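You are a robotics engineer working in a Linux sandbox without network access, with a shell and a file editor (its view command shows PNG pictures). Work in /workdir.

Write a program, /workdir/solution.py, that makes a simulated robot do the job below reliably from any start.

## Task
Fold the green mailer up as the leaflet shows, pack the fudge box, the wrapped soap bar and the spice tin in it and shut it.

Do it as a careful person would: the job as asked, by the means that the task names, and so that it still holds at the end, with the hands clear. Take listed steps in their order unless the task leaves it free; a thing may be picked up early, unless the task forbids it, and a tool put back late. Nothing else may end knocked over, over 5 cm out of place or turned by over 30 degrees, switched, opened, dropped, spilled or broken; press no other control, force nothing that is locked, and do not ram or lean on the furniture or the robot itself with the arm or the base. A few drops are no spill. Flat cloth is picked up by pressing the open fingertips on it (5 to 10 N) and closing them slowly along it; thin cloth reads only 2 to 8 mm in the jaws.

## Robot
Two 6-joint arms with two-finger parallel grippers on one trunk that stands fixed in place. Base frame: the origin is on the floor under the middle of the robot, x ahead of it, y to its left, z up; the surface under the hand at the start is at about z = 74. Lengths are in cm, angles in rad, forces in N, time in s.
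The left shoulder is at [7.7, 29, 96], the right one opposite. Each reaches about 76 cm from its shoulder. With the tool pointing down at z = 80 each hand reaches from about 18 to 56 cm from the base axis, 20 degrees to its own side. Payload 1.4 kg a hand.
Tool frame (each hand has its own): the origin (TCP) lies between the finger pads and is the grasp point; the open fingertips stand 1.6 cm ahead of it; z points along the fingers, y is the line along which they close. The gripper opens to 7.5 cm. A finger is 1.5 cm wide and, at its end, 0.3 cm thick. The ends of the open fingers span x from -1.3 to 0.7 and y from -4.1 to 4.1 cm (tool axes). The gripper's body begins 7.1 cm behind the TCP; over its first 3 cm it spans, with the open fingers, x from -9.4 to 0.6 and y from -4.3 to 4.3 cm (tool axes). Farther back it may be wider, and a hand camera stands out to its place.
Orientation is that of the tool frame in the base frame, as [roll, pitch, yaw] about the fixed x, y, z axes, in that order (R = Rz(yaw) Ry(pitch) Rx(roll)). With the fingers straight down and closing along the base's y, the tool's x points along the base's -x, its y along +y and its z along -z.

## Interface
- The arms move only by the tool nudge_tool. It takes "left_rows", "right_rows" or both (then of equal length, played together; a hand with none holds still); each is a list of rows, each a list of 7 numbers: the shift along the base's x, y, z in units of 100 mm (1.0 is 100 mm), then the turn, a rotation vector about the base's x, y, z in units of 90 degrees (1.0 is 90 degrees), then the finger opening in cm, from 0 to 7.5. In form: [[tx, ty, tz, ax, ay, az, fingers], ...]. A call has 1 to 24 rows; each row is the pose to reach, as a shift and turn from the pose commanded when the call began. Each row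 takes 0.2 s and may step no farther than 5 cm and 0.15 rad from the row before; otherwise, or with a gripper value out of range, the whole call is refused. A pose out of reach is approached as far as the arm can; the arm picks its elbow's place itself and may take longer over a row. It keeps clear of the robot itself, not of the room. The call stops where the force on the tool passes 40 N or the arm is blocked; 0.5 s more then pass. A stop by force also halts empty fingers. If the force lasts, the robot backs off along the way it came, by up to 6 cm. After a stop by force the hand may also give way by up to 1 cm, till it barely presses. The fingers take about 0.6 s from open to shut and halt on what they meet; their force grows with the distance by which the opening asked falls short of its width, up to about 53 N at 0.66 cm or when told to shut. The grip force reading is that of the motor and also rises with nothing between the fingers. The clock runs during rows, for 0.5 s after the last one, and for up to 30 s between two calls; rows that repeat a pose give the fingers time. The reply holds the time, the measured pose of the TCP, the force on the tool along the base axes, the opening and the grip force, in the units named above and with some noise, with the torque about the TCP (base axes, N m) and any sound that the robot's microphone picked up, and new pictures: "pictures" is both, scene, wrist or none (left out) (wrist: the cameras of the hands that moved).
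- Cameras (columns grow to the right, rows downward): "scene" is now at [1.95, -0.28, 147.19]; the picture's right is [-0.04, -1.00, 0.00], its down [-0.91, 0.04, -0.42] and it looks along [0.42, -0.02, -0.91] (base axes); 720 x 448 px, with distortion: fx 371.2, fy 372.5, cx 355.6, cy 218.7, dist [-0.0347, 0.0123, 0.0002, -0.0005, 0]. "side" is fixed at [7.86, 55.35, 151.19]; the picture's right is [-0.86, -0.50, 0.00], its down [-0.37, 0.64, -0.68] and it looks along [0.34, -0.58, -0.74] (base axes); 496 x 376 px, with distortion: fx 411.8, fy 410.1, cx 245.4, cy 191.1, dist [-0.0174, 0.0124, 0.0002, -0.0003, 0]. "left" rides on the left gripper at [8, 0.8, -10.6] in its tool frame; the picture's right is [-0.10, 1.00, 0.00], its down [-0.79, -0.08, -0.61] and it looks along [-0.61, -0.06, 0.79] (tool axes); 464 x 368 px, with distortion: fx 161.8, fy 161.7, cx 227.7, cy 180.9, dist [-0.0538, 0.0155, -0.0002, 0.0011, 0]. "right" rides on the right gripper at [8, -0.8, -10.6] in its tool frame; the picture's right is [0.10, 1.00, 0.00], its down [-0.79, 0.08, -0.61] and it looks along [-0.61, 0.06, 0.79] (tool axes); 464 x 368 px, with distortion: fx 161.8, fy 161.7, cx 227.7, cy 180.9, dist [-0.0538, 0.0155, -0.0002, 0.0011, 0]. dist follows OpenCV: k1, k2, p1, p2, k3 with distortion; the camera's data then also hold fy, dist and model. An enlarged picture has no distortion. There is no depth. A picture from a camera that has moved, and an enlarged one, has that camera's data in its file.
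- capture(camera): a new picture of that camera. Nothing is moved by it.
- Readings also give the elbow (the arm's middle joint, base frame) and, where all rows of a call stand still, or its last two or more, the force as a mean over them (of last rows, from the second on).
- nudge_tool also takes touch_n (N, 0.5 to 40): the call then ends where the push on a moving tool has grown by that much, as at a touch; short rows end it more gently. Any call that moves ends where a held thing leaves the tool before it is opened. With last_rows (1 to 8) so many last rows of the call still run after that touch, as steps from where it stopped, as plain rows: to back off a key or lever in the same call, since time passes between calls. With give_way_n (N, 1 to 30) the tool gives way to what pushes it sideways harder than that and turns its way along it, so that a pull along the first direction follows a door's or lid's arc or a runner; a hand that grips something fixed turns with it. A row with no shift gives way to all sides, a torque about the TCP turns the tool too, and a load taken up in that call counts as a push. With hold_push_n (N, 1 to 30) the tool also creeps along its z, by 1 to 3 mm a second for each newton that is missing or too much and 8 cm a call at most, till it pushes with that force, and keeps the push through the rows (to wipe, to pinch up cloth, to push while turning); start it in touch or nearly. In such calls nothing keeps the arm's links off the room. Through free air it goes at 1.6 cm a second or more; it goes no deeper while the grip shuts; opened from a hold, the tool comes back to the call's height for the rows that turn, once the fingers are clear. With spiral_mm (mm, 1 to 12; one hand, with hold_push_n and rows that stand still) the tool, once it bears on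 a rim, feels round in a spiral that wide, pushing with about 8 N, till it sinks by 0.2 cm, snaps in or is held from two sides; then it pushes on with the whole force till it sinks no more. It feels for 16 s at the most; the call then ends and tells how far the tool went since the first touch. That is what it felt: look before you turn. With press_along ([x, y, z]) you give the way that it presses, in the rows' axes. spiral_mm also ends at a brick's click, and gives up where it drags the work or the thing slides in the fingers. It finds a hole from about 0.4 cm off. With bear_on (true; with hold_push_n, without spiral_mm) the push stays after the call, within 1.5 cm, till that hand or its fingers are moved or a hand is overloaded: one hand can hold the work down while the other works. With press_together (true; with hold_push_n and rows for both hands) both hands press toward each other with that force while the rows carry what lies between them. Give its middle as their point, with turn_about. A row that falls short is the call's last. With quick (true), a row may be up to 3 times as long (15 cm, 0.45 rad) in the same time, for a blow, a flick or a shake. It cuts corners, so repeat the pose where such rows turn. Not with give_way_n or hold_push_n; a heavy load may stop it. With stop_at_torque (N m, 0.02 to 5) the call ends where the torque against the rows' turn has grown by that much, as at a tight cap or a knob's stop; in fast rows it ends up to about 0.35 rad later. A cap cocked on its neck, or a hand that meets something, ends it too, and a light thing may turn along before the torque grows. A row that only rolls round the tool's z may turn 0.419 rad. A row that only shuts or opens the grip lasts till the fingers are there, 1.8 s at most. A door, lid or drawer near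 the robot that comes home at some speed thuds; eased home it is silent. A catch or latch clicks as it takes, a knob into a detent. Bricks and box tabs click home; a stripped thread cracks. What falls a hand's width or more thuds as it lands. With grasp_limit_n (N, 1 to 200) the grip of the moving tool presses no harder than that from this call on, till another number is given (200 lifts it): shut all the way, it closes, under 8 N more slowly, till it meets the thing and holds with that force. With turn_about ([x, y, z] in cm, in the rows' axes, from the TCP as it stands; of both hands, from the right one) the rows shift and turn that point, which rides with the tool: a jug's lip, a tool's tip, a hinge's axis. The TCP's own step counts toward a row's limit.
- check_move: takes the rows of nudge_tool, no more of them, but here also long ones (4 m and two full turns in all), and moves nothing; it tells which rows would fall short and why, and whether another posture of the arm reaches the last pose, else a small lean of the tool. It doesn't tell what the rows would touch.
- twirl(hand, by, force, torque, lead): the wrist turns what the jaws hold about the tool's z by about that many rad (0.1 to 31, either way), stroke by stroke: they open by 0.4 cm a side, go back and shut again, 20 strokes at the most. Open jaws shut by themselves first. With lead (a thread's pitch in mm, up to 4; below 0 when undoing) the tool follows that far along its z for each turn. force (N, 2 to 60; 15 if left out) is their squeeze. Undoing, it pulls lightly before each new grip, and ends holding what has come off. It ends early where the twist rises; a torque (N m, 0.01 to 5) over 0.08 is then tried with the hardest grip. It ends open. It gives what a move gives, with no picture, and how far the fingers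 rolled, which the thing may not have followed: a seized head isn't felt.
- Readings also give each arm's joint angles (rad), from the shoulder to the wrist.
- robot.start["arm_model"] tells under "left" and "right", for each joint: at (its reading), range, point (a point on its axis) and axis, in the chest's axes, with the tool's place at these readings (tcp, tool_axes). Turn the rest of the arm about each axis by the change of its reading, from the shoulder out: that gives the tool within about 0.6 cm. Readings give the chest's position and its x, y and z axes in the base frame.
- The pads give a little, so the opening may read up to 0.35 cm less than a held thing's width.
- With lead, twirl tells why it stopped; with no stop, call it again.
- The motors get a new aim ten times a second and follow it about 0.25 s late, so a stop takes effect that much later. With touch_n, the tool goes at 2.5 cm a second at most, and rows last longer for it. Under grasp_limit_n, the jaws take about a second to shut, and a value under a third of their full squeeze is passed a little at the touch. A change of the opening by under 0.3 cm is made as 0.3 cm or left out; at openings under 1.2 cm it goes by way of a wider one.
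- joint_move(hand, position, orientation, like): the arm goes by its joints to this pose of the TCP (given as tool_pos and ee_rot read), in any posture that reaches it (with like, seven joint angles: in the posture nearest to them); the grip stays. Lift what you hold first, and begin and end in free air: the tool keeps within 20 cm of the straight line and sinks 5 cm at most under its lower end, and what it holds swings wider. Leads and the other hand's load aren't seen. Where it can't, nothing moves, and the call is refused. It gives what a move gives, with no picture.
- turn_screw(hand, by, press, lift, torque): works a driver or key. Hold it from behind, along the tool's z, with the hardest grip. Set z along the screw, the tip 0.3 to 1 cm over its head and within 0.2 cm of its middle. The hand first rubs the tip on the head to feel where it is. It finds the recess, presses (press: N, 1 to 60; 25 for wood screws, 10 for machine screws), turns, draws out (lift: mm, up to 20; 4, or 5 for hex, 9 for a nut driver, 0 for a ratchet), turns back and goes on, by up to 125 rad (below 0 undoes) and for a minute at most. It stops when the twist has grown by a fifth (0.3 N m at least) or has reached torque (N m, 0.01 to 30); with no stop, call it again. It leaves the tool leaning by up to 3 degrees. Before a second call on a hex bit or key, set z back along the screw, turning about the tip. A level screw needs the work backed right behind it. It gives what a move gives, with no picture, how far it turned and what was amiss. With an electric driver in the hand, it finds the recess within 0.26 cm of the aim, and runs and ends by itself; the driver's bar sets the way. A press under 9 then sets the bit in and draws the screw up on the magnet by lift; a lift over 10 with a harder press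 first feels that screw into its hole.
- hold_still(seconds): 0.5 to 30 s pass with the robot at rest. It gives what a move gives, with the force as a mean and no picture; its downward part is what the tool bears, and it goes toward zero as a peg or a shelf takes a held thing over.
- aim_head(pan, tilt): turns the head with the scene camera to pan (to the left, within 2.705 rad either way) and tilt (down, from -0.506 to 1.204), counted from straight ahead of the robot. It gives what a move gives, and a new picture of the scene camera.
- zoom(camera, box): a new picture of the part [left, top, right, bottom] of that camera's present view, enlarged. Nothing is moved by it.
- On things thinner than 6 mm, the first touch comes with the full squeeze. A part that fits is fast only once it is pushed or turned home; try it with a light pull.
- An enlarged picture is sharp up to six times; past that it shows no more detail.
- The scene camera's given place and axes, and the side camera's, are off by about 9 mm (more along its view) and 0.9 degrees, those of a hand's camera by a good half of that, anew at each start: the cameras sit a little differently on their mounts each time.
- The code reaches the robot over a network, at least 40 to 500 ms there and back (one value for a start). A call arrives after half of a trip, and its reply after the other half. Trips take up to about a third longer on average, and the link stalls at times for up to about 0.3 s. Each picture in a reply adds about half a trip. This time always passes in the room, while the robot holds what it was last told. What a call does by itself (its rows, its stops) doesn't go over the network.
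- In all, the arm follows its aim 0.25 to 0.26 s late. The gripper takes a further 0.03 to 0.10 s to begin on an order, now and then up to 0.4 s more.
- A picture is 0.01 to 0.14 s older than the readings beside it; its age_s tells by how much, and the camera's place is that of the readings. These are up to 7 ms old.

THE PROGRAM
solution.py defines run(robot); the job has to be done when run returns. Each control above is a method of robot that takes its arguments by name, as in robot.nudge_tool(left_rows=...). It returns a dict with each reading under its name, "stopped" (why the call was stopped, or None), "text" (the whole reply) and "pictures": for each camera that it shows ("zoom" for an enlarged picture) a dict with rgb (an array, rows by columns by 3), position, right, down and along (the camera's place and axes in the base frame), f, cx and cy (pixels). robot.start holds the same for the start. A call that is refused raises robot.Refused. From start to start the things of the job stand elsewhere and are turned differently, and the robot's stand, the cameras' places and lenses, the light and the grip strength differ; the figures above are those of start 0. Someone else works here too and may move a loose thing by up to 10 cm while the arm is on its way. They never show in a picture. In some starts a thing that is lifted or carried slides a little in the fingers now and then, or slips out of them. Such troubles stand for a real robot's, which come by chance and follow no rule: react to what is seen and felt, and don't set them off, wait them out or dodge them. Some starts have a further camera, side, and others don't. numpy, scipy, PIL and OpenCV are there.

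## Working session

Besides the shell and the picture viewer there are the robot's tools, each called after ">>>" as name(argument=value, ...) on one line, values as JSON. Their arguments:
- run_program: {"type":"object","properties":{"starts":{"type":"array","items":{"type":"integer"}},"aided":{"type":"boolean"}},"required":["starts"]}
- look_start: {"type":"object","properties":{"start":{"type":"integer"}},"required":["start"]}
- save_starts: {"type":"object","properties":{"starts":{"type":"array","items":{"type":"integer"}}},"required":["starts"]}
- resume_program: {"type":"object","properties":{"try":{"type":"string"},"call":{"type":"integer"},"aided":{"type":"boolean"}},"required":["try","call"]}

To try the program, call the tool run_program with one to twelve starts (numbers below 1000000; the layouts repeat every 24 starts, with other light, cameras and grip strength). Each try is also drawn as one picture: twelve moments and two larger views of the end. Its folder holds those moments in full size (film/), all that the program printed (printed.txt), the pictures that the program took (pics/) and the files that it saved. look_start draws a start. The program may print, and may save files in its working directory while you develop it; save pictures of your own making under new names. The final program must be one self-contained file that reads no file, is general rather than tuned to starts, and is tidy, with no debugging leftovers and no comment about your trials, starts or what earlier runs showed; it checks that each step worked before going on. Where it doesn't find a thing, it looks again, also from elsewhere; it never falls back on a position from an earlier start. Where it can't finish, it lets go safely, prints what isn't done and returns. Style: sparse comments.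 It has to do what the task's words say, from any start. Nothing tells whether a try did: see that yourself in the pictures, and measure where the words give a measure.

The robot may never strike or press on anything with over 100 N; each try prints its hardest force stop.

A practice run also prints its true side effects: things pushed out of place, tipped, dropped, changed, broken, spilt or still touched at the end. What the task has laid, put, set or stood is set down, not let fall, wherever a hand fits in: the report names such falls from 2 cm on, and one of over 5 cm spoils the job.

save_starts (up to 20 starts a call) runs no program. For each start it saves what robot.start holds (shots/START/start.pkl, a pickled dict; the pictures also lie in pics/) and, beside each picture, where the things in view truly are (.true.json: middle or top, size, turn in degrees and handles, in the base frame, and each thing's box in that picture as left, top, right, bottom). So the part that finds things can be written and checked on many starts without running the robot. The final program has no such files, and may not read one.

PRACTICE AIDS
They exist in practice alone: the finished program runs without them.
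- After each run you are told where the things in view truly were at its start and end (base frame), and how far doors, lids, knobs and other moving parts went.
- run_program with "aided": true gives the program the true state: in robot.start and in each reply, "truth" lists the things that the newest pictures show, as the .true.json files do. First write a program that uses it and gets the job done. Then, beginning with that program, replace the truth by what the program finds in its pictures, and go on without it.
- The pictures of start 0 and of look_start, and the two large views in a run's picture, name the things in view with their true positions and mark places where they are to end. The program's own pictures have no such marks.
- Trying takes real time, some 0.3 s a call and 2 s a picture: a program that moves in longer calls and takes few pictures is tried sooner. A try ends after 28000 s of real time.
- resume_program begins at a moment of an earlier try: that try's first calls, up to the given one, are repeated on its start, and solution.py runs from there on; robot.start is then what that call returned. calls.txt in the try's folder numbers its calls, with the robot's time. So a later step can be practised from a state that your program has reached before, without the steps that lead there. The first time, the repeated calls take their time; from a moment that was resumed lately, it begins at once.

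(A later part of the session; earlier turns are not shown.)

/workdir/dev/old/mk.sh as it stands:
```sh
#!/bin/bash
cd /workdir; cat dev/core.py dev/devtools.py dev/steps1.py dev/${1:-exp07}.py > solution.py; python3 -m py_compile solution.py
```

```bash
cd /workdir; cat src/b_model.py src/c_vision.py
```

```text
# ---------------------------------------------------------------- the mailer
# Its axes: u along it to the right, v toward the lid, z up. Each panel has its parent, a point and
# the direction of its crease, and its outline on the flat blank. The base's own fold is how far it
# rocks back under the lid's weight.

def blank_panels():
    def mirrored(half):
        return half + [(-u, v) for u, v in half[::-1]]

    notch = [(1.05 * np.cos(a), -11.8 + 1.05 * np.sin(a)) for a in rad([72, 36, 0])]
    panels = {
        "base": (None, (0, 5.65), (-1, 0), mirrored([(9.8, -5.65), (9.8, 5.65)])),
        "front": ("base", (0, -5.65), (-1, 0), mirrored(notch + [(9.5, -11.8), (9.5, -5.65)])),
        "back": ("base", (0, 5.65), (1, 0), mirrored([(9.5, 5.65), (9.5, 11.75)])),
        "lid": ("back", (0, 11.75), (1, 0), mirrored([(8.73, 11.75), (8.73, 22.8)])),
        "flap": ("lid", (0, 22.8), (1, 0), mirrored([(8.26, 22.8), (8.26, 26.2), (7.9, 27.25), (7.2, 27.95), (6.2, 28.3)])),
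    }
    ear = [(9.5, 6.1), (14.3, 6.1), (14.76, 6.55), (14.76, 9.98), (12.25, 11.4), (9.5, 11.62)]
    wing = [(8.73, 11.95), (10.15, 12.5), (11.25, 13.2), (12.35, 14.35), (13.3, 15.7), (13.93, 16.85), (13.93, 20.28), (8.73, 22.17)]
    for h, s in SIDE.items():
        for name, parent, outline in (
                ("outer", "base", [(9.8, -5.8), (15.93, -5.8), (15.93, 5.8), (9.8, 5.8)]),
                ("top", h + " outer", [(15.93, -5.42), (16.57, -5.42), (16.57, 5.42), (15.93, 5.42)]),
                ("inner", h + " top", [(16.57, -5.39), (22.56, -5.07), (22.56, 5.07), (16.57, 5.39)]),
                ("front ear", "front", [(u, -v) for u, v in ear[::-1]]), ("back ear", "back", ear), ("wing", "lid", wing)):
            panels[h + " " + name] = (parent, (s * outline[0][0], 0), (0, -s), [(s * u, v) for u, v in outline[::s]])
    return panels


CARD = 0.3
PANELS = blank_panels()
NAMES = list(PANELS)
PARENTS = [NAMES.index(p[0] or "base") for p in PANELS.values()]
HINGES = np.array([twist(vec(*p[1], 0), vec(*p[2], 0)) for p in PANELS.values()])
OUTLINES = [np.array(p[3]) for p in PANELS.values()]


def panel_map():
    """Which panel covers each millimetre of the blank (-1: none)."""
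    cells = np.full((640, 640), -1, np.int16)
    for i, outline in enumerate(OUTLINES):
        cv2.fillPoly(cells, [np.round((outline[:, ::-1] + 32) * 80).astype(np.int32)], i, shift=3)
    return cells


PANEL_MAP = panel_map()


def panel_at(uv):
    cell = np.clip(uv * 10 + 320.5, 0, 639).astype(int)
    return PANEL_MAP[cell[..., 0], cell[..., 1]]


def placements(states):
    """The panels' frames for states of x, y, turn and the creases' folds (cm and degrees)."""
    T = swings(HINGES, rad(states[..., 3:]))
    T[..., 0, :, :] = swings(twist(TCP, Z), rad(states[..., 2] - 90)) @ T[..., 0, :, :]
    T[..., 0, :2, 3] += states[..., :2]
    T[..., 0, 2, 3] += TABLE + CARD / 2
    for i in range(1, len(NAMES)):
        T[..., i, :, :] = T[..., PARENTS[i], :, :] @ T[..., i, :, :]
    return T


class Mailer:
    """Where the mailer lies, and how far each crease is folded."""

    def __init__(self, state):
        self.state = np.r_[state, np.zeros(len(NAMES) + 3 - len(state))]
        self.x, self.y, self.turn = self.state[:3]
        self.origin, self.R = vec(self.x, self.y, TABLE), rot(Z, self.turn - 90)

    def __getitem__(self, crease):
        return self.state[NAMES.index(crease) + 3]

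    def folded(self, folds):
        return Mailer(np.r_[self.state[:3], [folds.get(name, self[name]) for name in NAMES]])

    def at(self, x, y, turn=0):
        return Mailer(np.r_[x, y, turn, self.state[3:]])

    def pitched(self, degrees, lift):
        """Tipped over its back crease, or for a negative angle over its front crease."""
        new, pivot, R = copy.copy(self), Y * np.copysign(5.65, degrees), rot(X, -degrees)
        new.origin, new.R = self.point(pivot - R @ pivot + Z * lift), self.R @ R
        return new

    def point(self, local):
        return self.origin + local @ self.R.T

    def local(self, point, hand="right"):
        return (point - self.origin) @ self.R * vec(SIDE[hand], 1, 1)

    def surface(self):
        uv = np.mgrid[-23:23:0.6, -12:29:0.6].reshape(2, -1).T
        panel = panel_at(uv)
        return carried(placements(self.state)[panel], np.c_[uv, np.zeros(len(uv))])[panel >= 0]

    def goal(self, hand, point, z, x, grip=None, force=(0, 0, 0), at=TIP):
        """Brings the tool's point `at` to a point. It is given for the right hand; the left gets the mirror image."""
        mirror = vec(SIDE[hand], 1, 1)
        R = self.R @ frame(mirror * z, mirror * x)
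        return Goal(self.point(mirror * point) - R @ (at * vec(1, SIDE[hand], 1)), R, grip, self.R @ (mirror * force))


# ---------------------------------------------------------------- ways through free air

class Room:
    """Distances to the table, the robot's front, some points and some balls."""
    CORNER, CELLS = vec(8, -64, TABLE), (80, 128, 44)

    def __init__(self, points, balls=((), ())):
        free = np.ones(self.CELLS, bool)
        cells = np.round(points - self.CORNER).astype(int)
        free[tuple(cells[((cells >= 0) & (cells < self.CELLS)).all(1)].T)] = False
        for centre, radius in zip(*balls):
            low, high = (np.clip(centre - self.CORNER + way * radius + 0.5, 0, self.CELLS).astype(int) for way in (-1, 1))
            block = tuple(map(slice, low, high))
            free[block] &= norm(np.moveaxis(np.mgrid[block], 0, -1) + self.CORNER - centre, axis=-1) > radius
        self.distance = ndimage.distance_transform_edt(free).astype(np.float32) - 0.2

    def clearance(self, points):
        cells = np.clip(points - self.CORNER + 0.5, 0, np.array(self.CELLS) - 1).astype(int)
        front = np.maximum(points[..., 0] - 14.5, points[..., 2] - 90)
        beyond = np.maximum(points[..., 2] - TABLE - self.CELLS[2], 0)
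        return np.minimum(self.distance[cells[..., 0], cells[..., 1], cells[..., 2]] + beyond,
                          np.minimum(points[..., 2] - TABLE + 0.7, front))

    def route(self, arm, goal, load=0):
        """Goals that take the arm to a goal: straight by its joints if that is clear, else by two postures on the way."""
        kin, grip = arm.kin, arm.grip if goal.grip is None else goal.grip
        start, end = arm.want, kin.reach(goal)[0]
        blend = np.array([ramp(np.linspace(0, 3, 37), range(4), row) for row in np.eye(4)]).T

        def costs(vias):
            nodes = np.concatenate([np.tile(start, (len(vias), 1, 1)), vias, np.tile(end, (len(vias), 1, 1))], 1)
            points, radii = kin.spheres(blend @ nodes, grip, load)
            danger = np.maximum(2.4 + 0.3 * radii - (self.clearance(points) - radii), 0).max(-1) ** 3
            steps = norm(np.diff(points[:, :, ::6], axis=1), axis=-1).max(-1)
            return steps.sum(-1), (steps * 2 * (danger[:, 1:] + danger[:, :-1])).sum(-1)

        best = np.linspace(start, end, 4)[1:3]
        if costs(best[None])[1][0] < 6:
            return [Goal(goal.p, goal.R, grip, q=end)]
        outward = -Y * SIDE[arm.hand]
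        near = [[q] + [kin.solve(p + shift, R, q)[0] for shift in
                       (-7 * R[:, 2], 9 * Z, 10 * outward + 4 * Z, 6 * Z - 7 * X, 16 * outward + 10 * Z - 5 * X)]
                for q in (start, end) for p, R in [kin.pose(q)]]
        vias = np.array([best] + [[a, b] for a in near[0] for b in near[1]])
        noise, low = np.random.default_rng(0), np.maximum(kin.low + 0.06, [-9, -9, 0.5, -9, -9, -9])
        for spread in np.geomspace(0.25, 0.04, 9):
            kept = vias[np.argsort(sum(costs(vias)))[:4]]
            changes = noise.normal(size=(10, 4, 2, 6)) * (noise.random((10, 4, 2, 6)) < 0.5) * vec(0.5, 0.6, 0.7, 1, 1, 1.5)
            vias = np.r_[kept, np.clip(kept + spread * changes, low, kin.high - 0.06).reshape(-1, 2, 6)]
        return [Goal(*kin.pose(q), grip, q=q) for q in (*vias[np.argmin(sum(costs(vias)))], end)]


# ---------------------------------------------------------------- pictures

def edge_samples(step=0.7):
    """Points along the panels' outlines: the panel, the place, the direction, and the free room beyond."""
    rings = list(enumerate(OUTLINES))
    rings += [(0, vec(u, v) + vec((-0.22, 1), (0.22, 1), (0.22, -1), (-0.22, -1))) for u in (-9.17, 9.17) for v in (-2.95, 2.95)]
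    found = []
    for panel, ring in rings:
        for a, b in zip(ring, np.roll(ring, -1, 0)):
            along, count = unit(b - a), max(1, round(norm(b - a) / step))
            for point in a + (b - a) * (np.arange(count)[:, None] + 0.5) / count:
                beyond = panel_at(point + vec(along[1], -along[0]) * vec(0.15, 0.5, 0.9)[:, None])
                kind = "cut" if beyond[0] in (-1, panel) else "crease"
                found.append((panel, [*point, 0], [*along, 0], "rim" if (beyond < 0).all() else kind))
    return map(np.array, zip(*found))


EDGE_PANEL, EDGE_POINT, EDGE_ALONG, EDGE_KIND = edge_samples()


def nudged(pose, change):
    return pose[0] + pose[1] @ change[:3], pose[1] @ turned(change[3:])


class View:
    def __init__(self, picture, pose, balls=((), ())):
        self.pose, self.dist = pose, picture.get("dist")
        self.focus, self.centre = vec(picture["f"], picture.get("fy", picture["f"])), vec(picture["cx"], picture["cy"])
        self.image = cv2.GaussianBlur(picture["rgb"].astype(np.float32), (0, 0), 0.8)
        self.size = np.array(self.image.shape[1::-1])
        self.hidden = np.zeros(self.image.shape[:2], np.uint8)
        for centre, radius in zip(*balls):
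            self.hide(centre, radius)

    def hide(self, centre, radius):
        toward = centre - self.pose[0]
        if toward @ self.pose[1][:, 2] > radius:
            ring = frame(toward, self.pose[1][:, 0])[:, :2] @ np.array(cos_sin(np.arange(0, 360, 30)))
            cv2.fillPoly(self.hidden, [self.pixels(centre + ring.T * radius).astype(np.int32)], 1)

    def pixels(self, points, pose=None):
        p, R = pose or self.pose
        seen = (points - p) @ R
        x, y = (seen[..., i] / np.maximum(seen[..., 2], 0.5) for i in (0, 1))
        if self.dist is not None:
            k1, k2, p1, p2 = self.dist[:4]
            r = np.minimum(x * x + y * y, 4)
            gain = 1 + k1 * r + k2 * r * r
            x, y = x * gain + 2 * p1 * x * y + p2 * (r + 2 * x * x), y * gain + 2 * p2 * x * y + p1 * (r + 2 * y * y)
        return np.stack([x, y], -1) * self.focus + self.centre

    def sample(self, image, pixels):
        return cv2.remap(image, pixels.astype(np.float32), None, cv2.INTER_LINEAR, borderMode=cv2.BORDER_REPLICATE)

    def shows(self, pixels):
        cell = np.clip(pixels + 0.5, 0, self.size - 1).astype(int)
        return ((pixels > 3) & (pixels < self.size - 4)).all(-1) & (self.hidden[cell[..., 1], cell[..., 0]] == 0)

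    def from_above(self, grid, height):
        """The logarithms of the colours at a grid of places at that height, and where they are in view."""
        pixels = self.pixels(np.dstack([grid, np.full(grid.shape[:2], TABLE + height)]))
        return np.log(self.sample(self.image, pixels) + 4), self.shows(pixels)

    def rim(self, points, along, pose, reach):
        """Where green gives way to another colour near these points of an outline."""
        at = self.pixels(points, pose)
        way = self.pixels(points + 0.05 * along, pose) - at
        way /= norm(way, axis=1, keepdims=True) + 1e-9
        out, steps = way[:, ::-1] * (-1, 1), np.arange(-reach - 2, reach + 2.1, 0.5)
        line = at[:, None] + out[:, None] * steps[:, None]
        colour = sum(self.sample(self.image, line + way[:, None] * k) for k in (-1, 0, 1)) / 3 + 3
        excess, green = colour[..., 1] - colour[..., 0], np.log(colour[..., 1] / colour[..., 0])
        fall = excess[:, 2:-4] - excess[:, 4:-2]
        score = fall * (green[:, :-6] > 0.2) * (green[:, 6:] < 0.15) * np.exp(-(steps[3:-3] / reach) ** 2)
        i, k = np.arange(len(at)), np.clip(score.argmax(1), 1, score.shape[1] - 2)
        before, peak, after = (fall[i, k + j] for j in (-1, 0, 1))
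        offset = steps[k + 3] + 0.5 * np.clip(0.5 * (before - after) / np.minimum(before - 2 * peak + after, -1e-3), -1, 1)
        found = at + out * offset[:, None]
        return (score[i, k] > 2) & self.shows(found) & ((points - pose[0]) @ pose[1][:, 2] > 3), found, out

    def resect(self, blank, pose, reaches, doubt):
        """The camera's pose as the flat blank's outline tells it, and the weight that this has."""
        points = blank.point(EDGE_POINT[EDGE_KIND == "rim"] + Z * CARD)
        along, change = EDGE_ALONG[EDGE_KIND == "rim"] @ blank.R.T, np.zeros(6)
        for reach in reaches:
            good, found, out = self.rim(points, along, nudged(pose, change), reach)

            def misses(c):
                return np.r_[((self.pixels(points[good], nudged(pose, c)) - found[good]) * out[good]).sum(1), 0.3 * c / doubt]

            fit = least_squares(misses, change, loss="cauchy", f_scale=max(0.5, reach / 5), x_scale=doubt, max_nfev=12)
            change = fit.x
        if (np.abs(fit.fun) < 0.5).sum() < max(60, 0.7 * good.sum()):
            return None
        spread = np.linalg.inv(fit.jac.T @ fit.jac) * 0.5 ** 2 + np.diag(np.repeat([0.06, 0.002], 3) ** 2)
        return nudged(pose, change), np.linalg.cholesky(np.linalg.inv(spread)).T


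CELL = 0.25
GRID = np.moveaxis(np.mgrid[10:90:CELL, -62:62:CELL], 0, -1)


def silhouette(view, mailer):
    """What the mailer covers of the table's grid, as this view sees it."""
    cover, eye = np.zeros(GRID.shape[:2], np.uint8), view.pose[0]
    for T, outline in zip(placements(mailer.state), OUTLINES):
        corners = carried(T, np.c_[outline, np.zeros(len(outline))]) - eye
        ground = (eye + corners * (TABLE + CARD - eye[2]) / corners[:, 2:])[:, :2]
        cv2.fillPoly(cover, [np.round((ground - GRID[0, 0])[:, ::-1] / CELL * 8).astype(np.int32)], 1, shift=3)
    return cover


def locate(view, mailer, turns):
    """Shifts and turns the mailer to where its silhouette covers the green best."""
    colour, shown = view.from_above(GRID, CARD)
    green = (np.clip((colour[..., 1] - colour[..., 0] - 0.17) * 10, -1, 1) * shown).astype(np.float32)[::2, ::2]
    best = (-np.inf, mailer)
    for turn in turns:
        trial = mailer.at(42, 0, mailer.turn + turn)
        cover = silhouette(view, trial)[::2, ::2].astype(np.float32)
        kernel = (1.5 * cover - 0.5 * cv2.dilate(cover, np.ones((7, 7))))[:140, 54:194]
        match = cv2.filter2D(green, -1, kernel, anchor=(70, 64), borderType=cv2.BORDER_CONSTANT)
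        i, j = np.unravel_index(match.argmax(), match.shape)
        best = max(best, (match[i, j] / cover.sum(), trial.at(*GRID[2 * i, 2 * j], trial.turn)), key=lambda b: b[0])
    return best


def table_edge(view, mailer):
    """How far ahead the bare top begins."""
    colour, shown = view.from_above(GRID, 0)
    warm = colour[..., 0] - colour[..., 2]
    bare = shown & (np.abs(GRID[..., 1]) < 42) & (cv2.dilate(silhouette(view, mailer), np.ones((9, 9))) == 0)
    wood = np.median(warm[bare & (np.abs(GRID[..., 0] - mailer.x + 2) < 6)])
    share = ((warm > 0.68 * wood) & bare).sum(1) / np.maximum(bare.sum(1), 1)
    rise = np.convolve(share, np.repeat([1, -1], 12), "same")
    return GRID[np.argmax(rise * (GRID[:, 0, 0] > 13) * (GRID[:, 0, 0] < mailer.x)), 0, 0] + 0.5


def clutter(view, mailer):
    """Points that fill what stands about: the leaflet, known by its green drawings, and large yellowish things."""
    colour, shown = view.from_above(GRID, 0)
    red, blue = (cv2.blur(colour[..., i] - colour[..., 1], (5, 5)) for i in (0, 2))
    rest = shown & (GRID[..., 0] > mailer.x - 8) & (cv2.dilate(silhouette(view, mailer), np.ones((13, 13))) == 0)
    yellow = -blue - red - np.median((-blue - red)[rest & (np.abs(GRID[..., 1]) < 30)])
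    points = [np.zeros((0, 3))]
    for mask, close, least, grow, height in ((red < -0.2, 41, 10, 3, 26), (yellow > 0.12, 13, 60, 0.5, 9)):
        mask = cv2.morphologyEx((mask & rest).astype(np.uint8), cv2.MORPH_OPEN, np.ones((5, 5)))
        count, labels = cv2.connectedComponents(cv2.morphologyEx(mask, cv2.MORPH_CLOSE, np.ones((close, close))))
        for part in (labels == i for i in range(1, count)):
            if (part & (mask > 0)).sum() * CELL ** 2 > least:
                hull = cv2.fillConvexPoly(np.zeros_like(mask), cv2.convexHull(cv2.findNonZero(part.astype(np.uint8))), 1)
                foot = GRID[::4, ::4][ndimage.distance_transform_edt(hull == 0)[::4, ::4] * CELL <= grow]
                points += [np.c_[foot, np.full(len(foot), TABLE + z)] for z in range(height + 1)]
    return np.concatenate(points)


# ---------------------------------------------------------------- the goods

class Good:
    """The tin, or one of the two blocks (the fudge box and the soap bar), its length turned from the base's x."""

    def __init__(self, kind, centre, turn, length=7.25):
        self.kind, self.centre, self.turn = kind, np.asarray(centre, float), turn
        self.size = vec(5, 5, 2) if kind == "tin" else vec(length, 4.5, 2)

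    def ring(self, level, count=32):
        """Points round the top (level 1) or the foot (level -1)."""
        if self.kind == "tin":
            flat = np.array(cos_sin(np.arange(count) * 360 / count)).T
        else:
            flat = np.array([ramp(np.arange(count) * 4 / count, range(5), c) for c in ((1, -1, -1, 1, 1), (1, 1, -1, -1, 1))]).T
        return self.centre + (np.c_[flat, np.full(count, level)] * self.size / 2) @ rot(Z, self.turn).T

    def surface(self):
        top = self.ring(1)
        return np.concatenate([self.ring(-1), self.ring(0)] + [top + (top.mean(0) - top) * s for s in (0, 0.4, 0.8)])


def find_goods(view, kind, count, allowed, floor=0.0):
    """The places that stand out most on all sides: red for the tin, bright for the blocks."""
    colour, shown = view.from_above(GRID, floor + 1.4)
    r, g, b = np.moveaxis(colour, -1, 0)
    if kind == "tin":
        like, turns = np.clip((r - g) - 0.8 * (g - b), 0, 0.6), (0,)
    else:
        like, turns = (r + g) / 2 - 0.25 * np.log(1.03 - np.exp((r + g) / 2) / 259), range(0, 180, 10)
        plain = (shown & (r > g - 0.1) & (r < g + 0.8)).astype(np.float32)
        around = cv2.GaussianBlur(like * plain, (0, 0), 14) / (cv2.GaussianBlur(plain, (0, 0), 14) + 1e-4)
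        like = np.where(plain, like, np.maximum(like, around) if floor == 0 else like)
    half, cells, scores = Good(kind, TCP, 0).size[:2] / 2, np.moveaxis(np.mgrid[-26:27, -26:27], 0, -1) * CELL, []
    for turn in turns:
        local = cells @ rot(Z, turn)[:2, :2]
        beyond = np.abs(local) - half
        out = norm(local, axis=-1) - half[0] if kind == "tin" else beyond.max(-1)
        sides = [(beyond.argmax(-1) == axis) & (way * local[..., axis] > 0) for axis in (0, 1) for way in (-1, 1)]
        bands = [(side & (out < -0.3) & (out > -1.5), side & (out > 0.4) & (out < 1.5)) for side in sides]
        steps = np.sort([cv2.filter2D(like.astype(np.float32), -1, inner / inner.sum() - outer / outer.sum()) for inner, outer in bands], 0)
        scores.append(0.7 * steps[0] + 0.3 * steps[1])
    scores, goods = np.array(scores) * (allowed & (cv2.erode(shown.astype(np.uint8), np.ones((13, 13))) > 0)), []
    while len(goods) < count and scores.max() > (0.16 if kind == "tin" else 0.3):
        k, i, j = np.unravel_index(scores.argmax(), scores.shape)
        goods.append(sharpened(view, kind, vec(*GRID[i, j], turns[k]), floor))
        goods[-1].contrast = scores.max()
        scores[:, norm(GRID - GRID[i, j], axis=-1) < 4.2] = 0
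    return goods


def sharpened(view, kind, place, floor):
    """The good near this place whose outline lies best on the picture's edges."""
    logs = np.log(view.image + 6)
    slope = [cv2.Sobel(logs, cv2.CV_32F, *order) for order in ((1, 0), (0, 1))]

    def good_at(place):
        return Good(kind, (*place[:2], TABLE + floor + 1), place[2], place[3])

    def sharpness(place):
        total = 0
        for level, weight in ((1, 1), (-1, 0.5)):
            ring = good_at(place).ring(level, 48)
            way, middle = np.roll(ring, -1, 0) - ring, (np.roll(ring, -1, 0) + ring) / 2
            seen = (level > 0) | ((np.cross(way, Z) * (view.pose[0] - middle)).sum(1) > 0)
            at = view.pixels(middle[seen])
            way = view.pixels((middle + 0.1 * way)[seen]) - at
            across = view.sample(slope[0], at[None])[0] * way[:, 1:] - view.sample(slope[1], at[None])[0] * way[:, :1]
            total += weight * np.sqrt(norm(across, axis=1) / norm(way, axis=1)).mean()
        return total

    place = np.r_[place, 7.25]
    for step, count in ((0.2, 3), (0.08, 1), (0.04, 1)):
        moves = np.mgrid[-count:count + 1, -count:count + 1, -1:2, 0:1].reshape(4, -1).T * vec(1, 1, 20 * (kind != "tin"), 0) * step
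        place = max(place + np.unique(moves, axis=0), key=sharpness)
        place = max((np.r_[place[:3], length] for length in (7, 7.5)), key=sharpness)
    return good_at(place)
```

```bash
cd /workdir; cat src/d_eyes.py; cat dev/mk.sh; ls dev; cat dev/aid.py 2>/dev/null | head -220
```

```text
# ---------------------------------------------------------------- the cameras

def camera_pose(picture):
    axes = np.stack([picture["right"], picture["down"], picture["along"]], 1)
    return np.array(picture["position"], float), Rotation.from_matrix(axes).as_matrix()


def change_between(pose, other):
    return np.r_[(other[0] - pose[0]) @ pose[1], rotvec(pose[1].T @ other[1])]


class Eyes:
    """The cameras. The flat blank serves as a gauge for how they and the arms truly sit."""
    HEAD_DOUBT, HAND_DOUBT = np.repeat([1, 0.016], 3), np.repeat([1, 0.1], 3)

    def __init__(self, body):
        self.body, self.robot, self.fix = body, body.robot, np.zeros(6)
        self.told = {h: change_between(body.arm[h].reading, camera_pose(self.robot.start["pictures"][h])) for h in HANDS}
        self.mount = dict(self.told)

    def balls(self):
        centres, radii = map(np.concatenate, zip(*(arm.kin.spheres(arm.q, arm.width) for arm in self.body.arm.values())))
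        return centres, radii * 1.15 + 0.4

    def survey(self, pan=0.0, tilt=1.12):
        picture = self.robot.aim_head(pan=pan, tilt=tilt)["pictures"]["scene"]
        self.head = camera_pose(picture)
        self.wide = View(picture, nudged(self.head, self.fix), self.balls())
        return self.wide

    def close_up(self, points, margin=3):
        pixels = self.wide.pixels(np.concatenate([points + margin * (X + Y), points - margin * (X + Y)]))
        box = np.r_[np.clip(pixels.min(0), 0, self.wide.size - 60), np.clip(pixels.max(0), 60, self.wide.size)]
        picture = self.robot.zoom(camera="scene", box=[int(v) for v in box])["pictures"]["zoom"]
        return View(picture, nudged(camera_pose(picture), self.fix), self.balls())

    def wrist(self, h):
        picture, arm = self.robot.capture(camera=h)["pictures"][h], self.body.arm[h]
        p, R = camera_pose(picture)
        tool = R @ turned(self.told[h][3:]).T
        arm.q = arm.nominal.solve(p - tool @ self.told[h][:3], tool, arm.q)[0]
        return View(picture, nudged(arm.kin.pose(arm.q), self.mount[h]), self.balls())

    def gauge_head(self, blank):
        view = self.close_up(blank.surface(), 4)
        found = view.resect(blank, view.pose, (25, 15, 8, 4, 3, 3), self.HEAD_DOUBT * 2)
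        if found is None:
            raise Stuck("the mailer doesn't look like a flat blank")
        (p, R), turn = found[0], -np.degrees(rotvec(found[0][1] @ self.head[1].T)[2])
        self.fix = change_between(self.head, (blank.origin + rot(Z, turn) @ (p - blank.origin), rot(Z, turn) @ R))
        return blank.at(blank.x, blank.y, blank.turn + turn)

    def sight(self, h, blank):
        view = self.wrist(h)
        found = view.resect(blank, view.pose, (25, 25, 15, 15, 8, 4, 3, 3), self.HAND_DOUBT)
        return [(self.body.arm[h].q, *found)] if found else []

    def gauge_arm(self, h, sights):
        """The joints' offsets, the shift and tilt of the arm's foot, and the camera's seat that explain the sights."""
        doubt, usual = np.repeat([0.04, 2, 0.007, 0.5, 0.008], [6, 3, 2, 3, 3]), np.eye(17)[10] * -0.017

        def model(c):
            seat = change_between((TCP, np.eye(3)), nudged(nudged((TCP, np.eye(3)), self.told[h]), c[11:]))
            return self.body.arm[h].nominal.corrected(c[:6], c[6:9], c[9:11]), seat

        def misses(c):
            kin, seat = model(c)
            seen = [weight @ change_between(pose, nudged(kin.pose(q), seat)) for q, pose, weight in sights]
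            return np.concatenate(seen + [(c - usual) / doubt])

        return model(least_squares(misses, usual, loss="soft_l1", f_scale=2, x_scale=doubt).x)

    def gauge_arms(self, blank, sights):
        """Fits both arms, then shifts everything so that the readings are right on the whole."""
        errors = []
        for h, arm in self.body.arm.items():
            arm.kin, self.mount[h] = self.gauge_arm(h, sights[h])
            errors += [arm.kin.pose(q)[0] - arm.nominal.pose(q)[0] for q, _, _ in sights[h]]
        shift = -np.mean(errors, 0) * (X + Y)
        for arm in self.body.arm.values():
            arm.kin = arm.kin.corrected(0, shift, (0, 0))
        self.fix[:3] += shift @ self.head[1]
        return blank.at(blank.x + shift[0], blank.y + shift[1], blank.turn)

    def mailer(self, expected, changed):
        return follow(self.close_up(expected.surface(), 5), expected, changed)

    def goods(self, kind, count, allowed, floor=0.0):
        """Goods among the allowed places of the table's grid, each measured anew in an enlarged picture."""
        rough = find_goods(self.wide, kind, count, allowed, floor)
        near = [allowed & (norm(GRID - good.centre[:2], axis=-1) < 1.5) for good in rough]
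        return [new for good, where in zip(rough, near)
                for new in find_goods(self.close_up(good.centre[None], 10), kind, 1, where, floor)]


#!/bin/bash
# mk.sh "python settings": builds the dev solution.py;  mk.sh final: builds the clean one
cd /workdir
if [ "$1" = final ]; then cat src/*.py > solution.py; else
( cat src/*.py; echo "MOCK, USE_TRUTH, GOODS_TRUTH, SPY_ZOOMS, RESUME, LAST = False, False, False, True, None, 99"; echo "$1"; cat dev/harness.py $2 ) > solution.py; fi
python3 -m py_compile solution.py
c1.py
c2.py
c3.py
c4.py
core.py
devtools.py
harness.py
mk.sh
mock.py
mont.py
old
plan.py
rect.py
steps1.py
t10.py
t6.py
t7.py
t8.py
t9.py
x1.py
```

```bash
cd /workdir; cat dev/harness.py; cat dev/mock.py; ls runs | tail -15; grep -n "def lower\|def tuck\|def bend" dev/steps1.py dev/t*.py
```

```text
# ================================================================ DEV HARNESS
import pickle, builtins, time, traceback, os
np.set_printoptions(precision=1, suppress=True, linewidth=200)
def log(*a):
    with open("log.txt", "a") as f: builtins.print(*a, file=f)
def print(*a): log("PRINT", *a); builtins.print(*[str(x)[:160] for x in a])
TRUE = {"front wall": "front", "back wall": "back", "lid": "lid"}
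for _h in HANDS:
    TRUE.update({f"{_h} outer wall": f"{_h} outer", f"{_h} wall top": f"{_h} top", f"{_h} inner wall": f"{_h} inner",
                 f"{_h} front ear": f"{_h} front ear", f"{_h} back ear": f"{_h} back ear", f"{_h} lid wing": f"{_h} wing"})
GOODS = {"fudge box": "block", "wrapped soap bar": "block", "spice tin": "tin"}
def short(n): return "".join(w[0] for w in n.split()).upper() if " " in n else n
class Spy:
    def __init__(s, robot):
        s.robot = robot; s.start = robot.start; s.Refused = robot.Refused; s.things = {}; s.n = 0; s.t = 0; s.fresh = set(); s.shown = {}; s.job = None; s.G = None; s.pic = None
        s.note(robot.start, "start")
    def note(s, r, name):
        s.t = r.get("t", s.t)
        for p in (r.get("pictures") or {}).values(): s.pic = p
        for l in r["text"].split("\n"):
            if not re.match(r"(t:|stops so far|left_|right_|chest|head pan|(left|right) joints allow|[0-9.]+ times|taken|$)", l): log(f"  >>[{s.n}]", l[:230])
        s.fresh = set()
        for t in r.get("truth") or []:
            n = t["name"].replace("green mailer ", ""); n = TRUE.get(n, "flap" if "flap" in n else n)
            s.things[n] = t; s.fresh.add(n)
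    def derive(s):
        T, F = s.things, s.fresh
        if "green mailer" not in F: return
        c = vec(*T["green mailer"]["centre"]); a = rad(T["green mailer"]["yaw"]); u0 = vec(np.cos(a), np.sin(a), 0)
        vs = [vec(*T[f"{h} {n}"]["axis"]) * -SIDE[h] for h in HANDS for n in ("outer", "top", "inner") if f"{h} {n}" in F]
        us = [(vec(*T[f"{h} outer"]["pivot"]) - c) * SIDE[h] for h in HANDS if f"{h} outer" in F]
        u = unit(sum(us)) if us else u0
        if u0 @ u < 0: u0 = -u0
        if len(us) < 2: u = u0
        u = unit(u + u0)
        tilt = T["green mailer"]["tilt"]
        v = unit(sum(vs)) if vs else np.cross(Z, u) * np.cos(rad(tilt)) - Z * np.sin(rad(tilt)); v = unit(v - u * (u @ v)); w = np.cross(u, v)
        rock = -np.degrees(np.arcsin(v[2])); o = c + v * 5.65 - np.cross(Z, u) * 5.65
        s.pose = vec(o[0], o[1], (np.degrees(np.arctan2(u[1], u[0])) + 180) % 180 - 90)
        def ang(part, sign):
            d = [vec(*T[f"{h} {part}"]["axis"]) * -SIDE[h] for h in HANDS if f"{h} {part}" in F]
            return np.degrees(np.arctan2(sign * sum(d) @ w, sum(d) @ v)) if d else None
        def put(n, val):
            if n not in F and val is not None: T[n] = dict(now=(val + 60) % 360 - 60); F.add(n)
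        put("base", rock if abs(rock) > 1.5 else 0); put("front", ang("front ear", -1)); put("back", ang("back ear", 1))
        l = ang("wing", 1)
        if l is not None and "back" in T: put("lid", l - T["back"]["now"])
    def mapped(s, p, turn=0):
        if s.G is None: return vec(*p), turn
        a, b = s.G; q = b.point(a.local(vec(*p))); return q, turn + b.turn - a.turn
    def truth(s, m):
        s.derive()
        if not hasattr(s, "pose"): return m
        p, turn = s.mapped((*s.pose[:2], TABLE), s.pose[2])
        return m.folded({n: s.things[n]["now"] for n in NAMES if n in s.fresh}).at(p[0], p[1], turn)
    def changes(s):
        s.derive(); out = []
        if "green mailer" in s.fresh:
            p, turn = s.mapped((*s.pose[:2], TABLE), s.pose[2]); p = vec(p[0], p[1], turn / 4)
            if norm(p - s.shown.get("box", 0)) > 0.35: s.shown["box"] = p; out.append(f"box({p[0]:.1f},{p[1]:.1f},{turn:.0f})")
        for n in NAMES:
            if n in s.fresh and abs(s.things[n]["now"] - s.shown.get(n, 0)) > 2.5: s.shown[n] = s.things[n]["now"]; out.append(f"{short(n)}={s.shown[n]:.0f}")
        for n in GOODS:
            if n in s.fresh and norm(vec(*s.things[n]["centre"]) - s.shown.get(n, 0)) > 0.6:
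                s.shown[n] = vec(*s.things[n]["centre"]); out.append(f"{n.split()[-2]}{s.job.m.local(s.mapped(s.shown[n])[0]) if s.job and s.job.m else s.shown[n]}t{s.things[n]['tilt']}")
        return " ".join(out)
    def __getattr__(s, name):
        f = getattr(s.robot, name)
        def call(*a, **k):
            r = f(*a, **k); s.n += 1; s.note(r, name); return r
        return call

_play = Body.play
def logged_play(b, rows, **k):
    try: _play(b, rows, **k)
    finally:
        s = b.robot; m = s.job.m
        if rows and m:
            out = []
            for h in rows:
                a = b.arm[h]
                if norm(a.here.p - parked(h).p) > 4: out.append(f"{h[0]}{m.local(a.point(), h)} d{(m.local(m.origin + a.shortfall, h))} g{a.width:.1f}")
            ch = s.changes()
            if out or ch: log(f" [{s.n}]", *out, "|", ch)
Body.play = logged_play

_mailer, _goods, _gauge, _wrist = Eyes.mailer, Eyes.goods, Eyes.gauge_arms, Eyes.wrist
STORE = []
def store(kind, view, pic, **k):
    if MOCK: return
    ok, png = cv2.imencode(".png", pic["rgb"])
    with open("views.pkl", "ab") as f: pickle.dump(dict(kind=kind, pic={**pic, "rgb": png}, pose=view.pose, **k), f)
def dev_mailer(e, expected, changed):
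    s = e.robot
    if MOCK: return expected
    fresh = set()
    if s.things and SPY_ZOOMS:
        for sgn in (-1, 1):
            e.close_up(expected.point(vec((sgn * 11, -7, 0), (sgn * 22, 14, 14))), 2); fresh |= s.fresh
    view = e.close_up(expected.surface(), 5); pic = s.pic; s.fresh |= fresh
    true = s.truth(expected) if s.things else None
    store("mailer", view, pic, balls=e.balls(), n=s.n, expected=expected.state, changed=list(changed), true=true and true.state, fresh=[n for n in NAMES if n in s.fresh], step=s.step, goods={n: (s.mapped(s.things[n]["centre"], s.things[n]["yaw"])) for n in GOODS if n in s.things})
    m = true
    if not USE_TRUTH:
        t0 = time.process_time(); m = follow(view, expected, changed)
        if true: log(f"   err{(m.state - true.state)[:3]}", *[f"{short(n)}:{m[n]:.0f}/{true[n]:.0f}" for n in NAMES if n in s.fresh and abs(m[n] - true[n]) > 5 and n[-3:] not in ("top", "ner")], *[f"{h[0]}roll:{inner_roll(m, h):.0f}/{inner_roll(true, h):.0f}" for h in HANDS if abs(inner_roll(m, h) - inner_roll(true, h)) > 7], f"{time.process_time() - t0:.1f}s")
    log(f"LOOK[{s.n}] ({m.x:.1f},{m.y:.1f},{m.turn:.0f})", *[f"{short(n)}={m[n]:.0f}" + ("?" if USE_TRUTH and n not in s.fresh else "") for n in NAMES if abs(m[n]) > 2]); s.changes()
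    return m
Eyes.mailer = dev_mailer
def true_goods(s, kind):
    return [Good(kind, *s.mapped(s.things[n]["centre"], s.things[n]["yaw"]), s.things[n]["size"][0]) for n, k in GOODS.items() if k == kind and n in s.things]
def dev_goods(e, kind, count, allowed, floor=0.0):
    s = e.robot
    found = [] if MOCK else _goods(e, kind, count, allowed, floor); true = true_goods(s, kind)
    for g in found:
        t = min(true, key=lambda t: norm(t.centre - g.centre)) if true else g
        log(f"   {kind} {g.centre} turn {g.turn:.0f} contrast {g.contrast:.2f} err {g.centre - t.centre} {(g.turn - t.turn + 90) % 180 - 90 if kind != 'tin' else 0:.0f}")
    if MOCK or GOODS_TRUTH: return [g for g in true if allowed[tuple(np.round((g.centre[:2] - GRID[0, 0]) / CELL).astype(int))]][:count]
    return found
Eyes.goods = dev_goods
def dev_gauge(e, blank, sights):
    s = e.robot
    new = blank if MOCK else _gauge(e, blank, sights)
    if s.things:
        if not MOCK: e.close_up(new.surface(), 5)
        true = s.truth(new); s.G = (true, new)
        log("gauge", {h: len(v) for h, v in sights.items()}, "frame error", new.state[:3] - true.state[:3], "head", e.fix * vec(1, 1, 1, 57, 57, 57))
    for h, arm in e.body.arm.items():
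        if not MOCK: log("  ", h, "residuals", np.round([norm(change_between(pose, nudged(arm.kin.pose(q), e.mount[h]))[:3] * 1) * 10 for q, pose, w in [(q, (p[0] + new.origin - blank.origin, p[1]), w) for q, p, w in sights[h]]], 1), "mm; offsets", np.degrees(arm.nominal.at - arm.kin.at))
    return new
Eyes.gauge_arms = dev_gauge
def dev_wrist(e, h):
    view = _wrist(e, h); s = e.robot
    if s.job.m: store("wrist", view, s.pic, balls=e.balls(), n=s.n, hand=h, step=s.step, tool=e.body.arm[h].kin.pose(e.body.arm[h].q), goods={n: (s.mapped(s.things[n]["centre"], s.things[n]["yaw"])) for n in GOODS if n in s.fresh})
    return view
Eyes.wrist = dev_wrist

class Done(Exception): pass
_achieve, _size_up = Job.achieve, Job.size_up
def save(job, k):
    s = job.body.robot; job.body.robot = job.eyes.robot = None
    if not MOCK: pickle.dump(dict(job={**vars(job), "body": {**vars(job.body), "arm": {h: {**vars(a), "kin": vars(a.kin), "nominal": vars(a.nominal)} for h, a in job.body.arm.items()}}, "eyes": {k: v for k, v in vars(job.eyes).items() if k not in ("body", "wide")}, "m": job.m.state, "goods": [vars(g) for g in job.goods]}, start={k: ({c: {**p, "rgb": None} for c, p in v.items()} if k == "pictures" else v) for k, v in s.start.items()}, n=s.n, things=s.things, G=s.G and [m.state for m in s.G], wide={**vars(job.eyes.wide), "image": None, "hidden": None}), open(f"ck{k}.pkl", "wb"))
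    job.body.robot = job.eyes.robot = s
def dev_achieve(job, what, done, step, *args, **k):
    s = job.body.robot; s.k = getattr(s, "k", 0) + 1 if "k" in vars(s) else 1
    if RESUME and s.k < RESUME[1]: return
    if s.k > LAST: raise Done()
    def logged(*a):
        s.step = step.__name__; save(job, s.k) if not os.path.exists(f"ck{s.k}.pkl") else save(job, f"{s.k}_{s.n}")
        log(f"== {s.k} {step.__name__} {a} call {s.n} t {s.t:.0f}"); s.tried.append(f"{s.k}"); return step(*a)
    logged.__name__ = step.__name__
    return _achieve(job, what, done, logged, *args, **k)
Job.achieve = dev_achieve
def dev_size_up(job):
    if not RESUME:
        _size_up(job); log("edge", job.edge, "clutter", len(job.clutter))
Job.size_up = dev_size_up
def bare(cls, d):
    o = object.__new__(cls); vars(o).update(d); return o
def run(robot):
    s = Spy(robot); s.step = "size_up"; s.tried = []
    if RESUME:
        ck = pickle.load(open(f"/workdir/runs/{RESUME[0]}/ck{RESUME[2] if len(RESUME) > 2 else RESUME[1]}.pkl", "rb")); s.start, s.n = ck["start"], ck["n"]; s.things = ck["things"] | s.things; s.G = ck["G"] and [Mailer(g) for g in ck["G"]]
    job = s.job = Job(s)
    if RESUME:
        d = ck["job"]; vars(job).update({k: v for k, v in d.items() if k not in ("body", "eyes")}); job.m = Mailer(d["m"]); job.goods = [bare(Good, g) for g in d["goods"]]
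        for h, a in d["body"]["arm"].items(): vars(job.body.arm[h]).update({"adrift": True, **a, "kin": bare(Kinematics, a["kin"]), "nominal": bare(Kinematics, a["nominal"])})
        vars(job.eyes).update({**d["eyes"], "robot": s, "wide": bare(View, ck["wide"])})
    try: job.run(); print("FINISHED")
    except Done: print("until here")
    except (Stuck, Stopped) as why: print("NOT FINISHED", why); job.let_go()
    except Exception: log(traceback.format_exc()); print("CRASH", traceback.format_exc()[-150:])
    print("steps", " ".join(s.tried), f"t {s.t:.0f}")
"""Kinematic dry run: python3 dev/mock.py layouts... ; prints reach, keep-out and clearance troubles."""
import sys, glob, json, pickle, os, time
src = "".join(open(f).read() for f in sorted(glob.glob("/workdir/src/*.py")))
exec(src + "\nMOCK, USE_TRUTH, GOODS_TRUTH, SPY_ZOOMS, RESUME, LAST = True, True, True, False, None, 99\n" + open("/workdir/dev/harness.py").read())
os.chdir("/tmp")
class Mock:
    Refused = KeyError
    def __init__(s, n):
        s.start = pickle.load(open(f"/workdir/shots/{n}/start.pkl", "rb")); T = {}
        for f in sorted(glob.glob(f"/workdir/shots/{n}/pics/*.true.json")):
            d = json.load(open(f))
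            for t in (d if isinstance(d, list) else d.get("things", d)): T.setdefault(t["name"], t)
        s.start["truth"] = list(T.values()); s.arm = {h: Arm(h, s.start) for h in HANDS}; s.t = 0; s.bad = {}
    def flag(s, what, value):
        key = (s.spy.k if "k" in vars(s.spy) else 0, s.spy.step, what); s.bad[key] = max(s.bad.get(key, -99), value)
    def nudge_tool(s, left_rows=None, right_rows=None, **k):
        rows = {h: r for h, r in (("left", left_rows), ("right", right_rows)) if r}; base = {h: s.arm[h].sent for h in rows}; job = s.spy.job
        assert len({len(r) for r in rows.values()}) == 1
        free = job.m and sys._getframe(5).f_code.co_name == "go"
        room = Room(np.r_[job.things(), job.m.surface()] if free else job.clutter) if job.m else None
        for i in range(len(next(iter(rows.values())))):
            for h, r in rows.items():
                a, r = s.arm[h], r[i]; p, R = base[h][0] + vec(*r[:3]) * 10, turned(vec(*r[3:6]) * np.pi / 2) @ base[h][1]
                assert norm(p - a.sent[0]) < 5 and norm(rotvec(R @ a.sent[1].T)) < 0.15 and 0 <= r[6] <= 7.5
                a.sent = p, R; a.q, miss = a.kin.solve(p, R, a.q); a.width = r[6]
                if miss > 1.5: s.flag(h + " cmd miss", miss)
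                cam = p + R @ vec(8, 0, -11.7)
                if cam[0] < 19 and cam[2] < 93: s.flag(h + " keepout", 19 - cam[0])
                if room:
                    c, rr = a.kin.spheres(a.q, a.width); keep = slice(None) if free else c[:, 2] > 79; gap = (room.clearance(c) - rr)[keep].min()
                    if gap < 0.3: s.flag(h + (" route" if free else " clutter/body"), -gap)
            (c1, r1), (c2, r2) = (a.kin.spheres(a.q, a.width) for a in s.arm.values())
            gap = (norm(c1[:, None] - c2, axis=-1) - r1[:, None] - r2).min()
            if gap < 4.2: s.flag("arms gap", -gap)
            s.t += 0.2
        s.t += 0.9; out = dict(stopped=None, text="heard: click" if s.spy.step == "roll_side" else "", t=s.t)
        for h, a in s.arm.items():
            b = job.body.arm[h]; p, R = b.nominal.pose(b.want)
            w = a.width if a.width > 0.3 else 4.6 if s.spy.step == "pack" else 0.2
            out.update({h + "_tool_pos": p, h + "_ee_rot": Rotation.from_matrix(R).as_euler("xyz"), h + "_joint angles": np.insert(b.want, 2, 0), h + "_grip_width": w})
        return out
    def aim_head(s, **k): return dict(text="", pictures=s.start["pictures"])
    capture = aim_head
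    def joint_move(s, **k): raise KeyError()
_path = Arm.path
def path(a, goal, speed):
    out = _path(a, goal, speed); p, R = a.kin.pose(out[-1, :6]); miss = norm(np.r_[p - goal.p, 20 * rotvec(R @ goal.R.T)])
    if miss > 0.3: R0.flag(a.hand + " IK miss", miss)
    return out
Arm.path = path
Eyes.gauge_head = lambda e, blank: blank
Eyes.sight = lambda e, h, blank: []
Eyes.wrist = lambda e, h: None
Job.in_jaws = lambda *a: True
_spy = Spy.__init__
def spy(s, robot): _spy(s, robot); robot.spy = s; s.keep = set(s.fresh)
Spy.__init__ = spy
def truth(s, m): s.fresh = set(s.keep); s.derive(); s.fresh = set(); return m.at(*s.pose)
Spy.truth = truth
log = lambda *a: None
if os.environ.get("V"): log = builtins.print
for n in map(int, sys.argv[1:]):
    R0 = Mock(n); t0 = time.time(); builtins.print("layout", n); run(R0)
    for (k, step, what), v in R0.bad.items(): builtins.print(f"   {k} {step}: {what} {v:.1f}")
    builtins.print(f"   cpu {time.time() - t0:.0f}")
077_start7
077_start9
078_start11
078_start2
078_start7
080_start11
080_start7
081_start7
082_start7
083_start7
084_start7
085_start7
086_start7
087_start7
088_start7
dev/steps1.py:472:def bend_wings(b, m):
dev/steps1.py:480:def bend_flap(b, m, h):
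dev/steps1.py:500:def lower_lid(b, m):
dev/steps1.py:512:def tuck(b, m, h):
dev/steps1.py:529:def lower_lid(b, m):
dev/steps1.py:541:def bend_flap(b, m, h):
dev/steps1.py:559:def tuck(b, m, h):
dev/steps1.py:573:def lower_lid(b, m):
dev/steps1.py:588:def lower_lid(b, m, g=1.3):
dev/steps1.py:606:def tuck(b, m, h):
dev/steps1.py:615:def lower_lid(b, m, g=2.1, off=0):
dev/steps1.py:628:def tuck(b, m, h):
dev/steps1.py:643:def tuck(b, m, h, **off):
```

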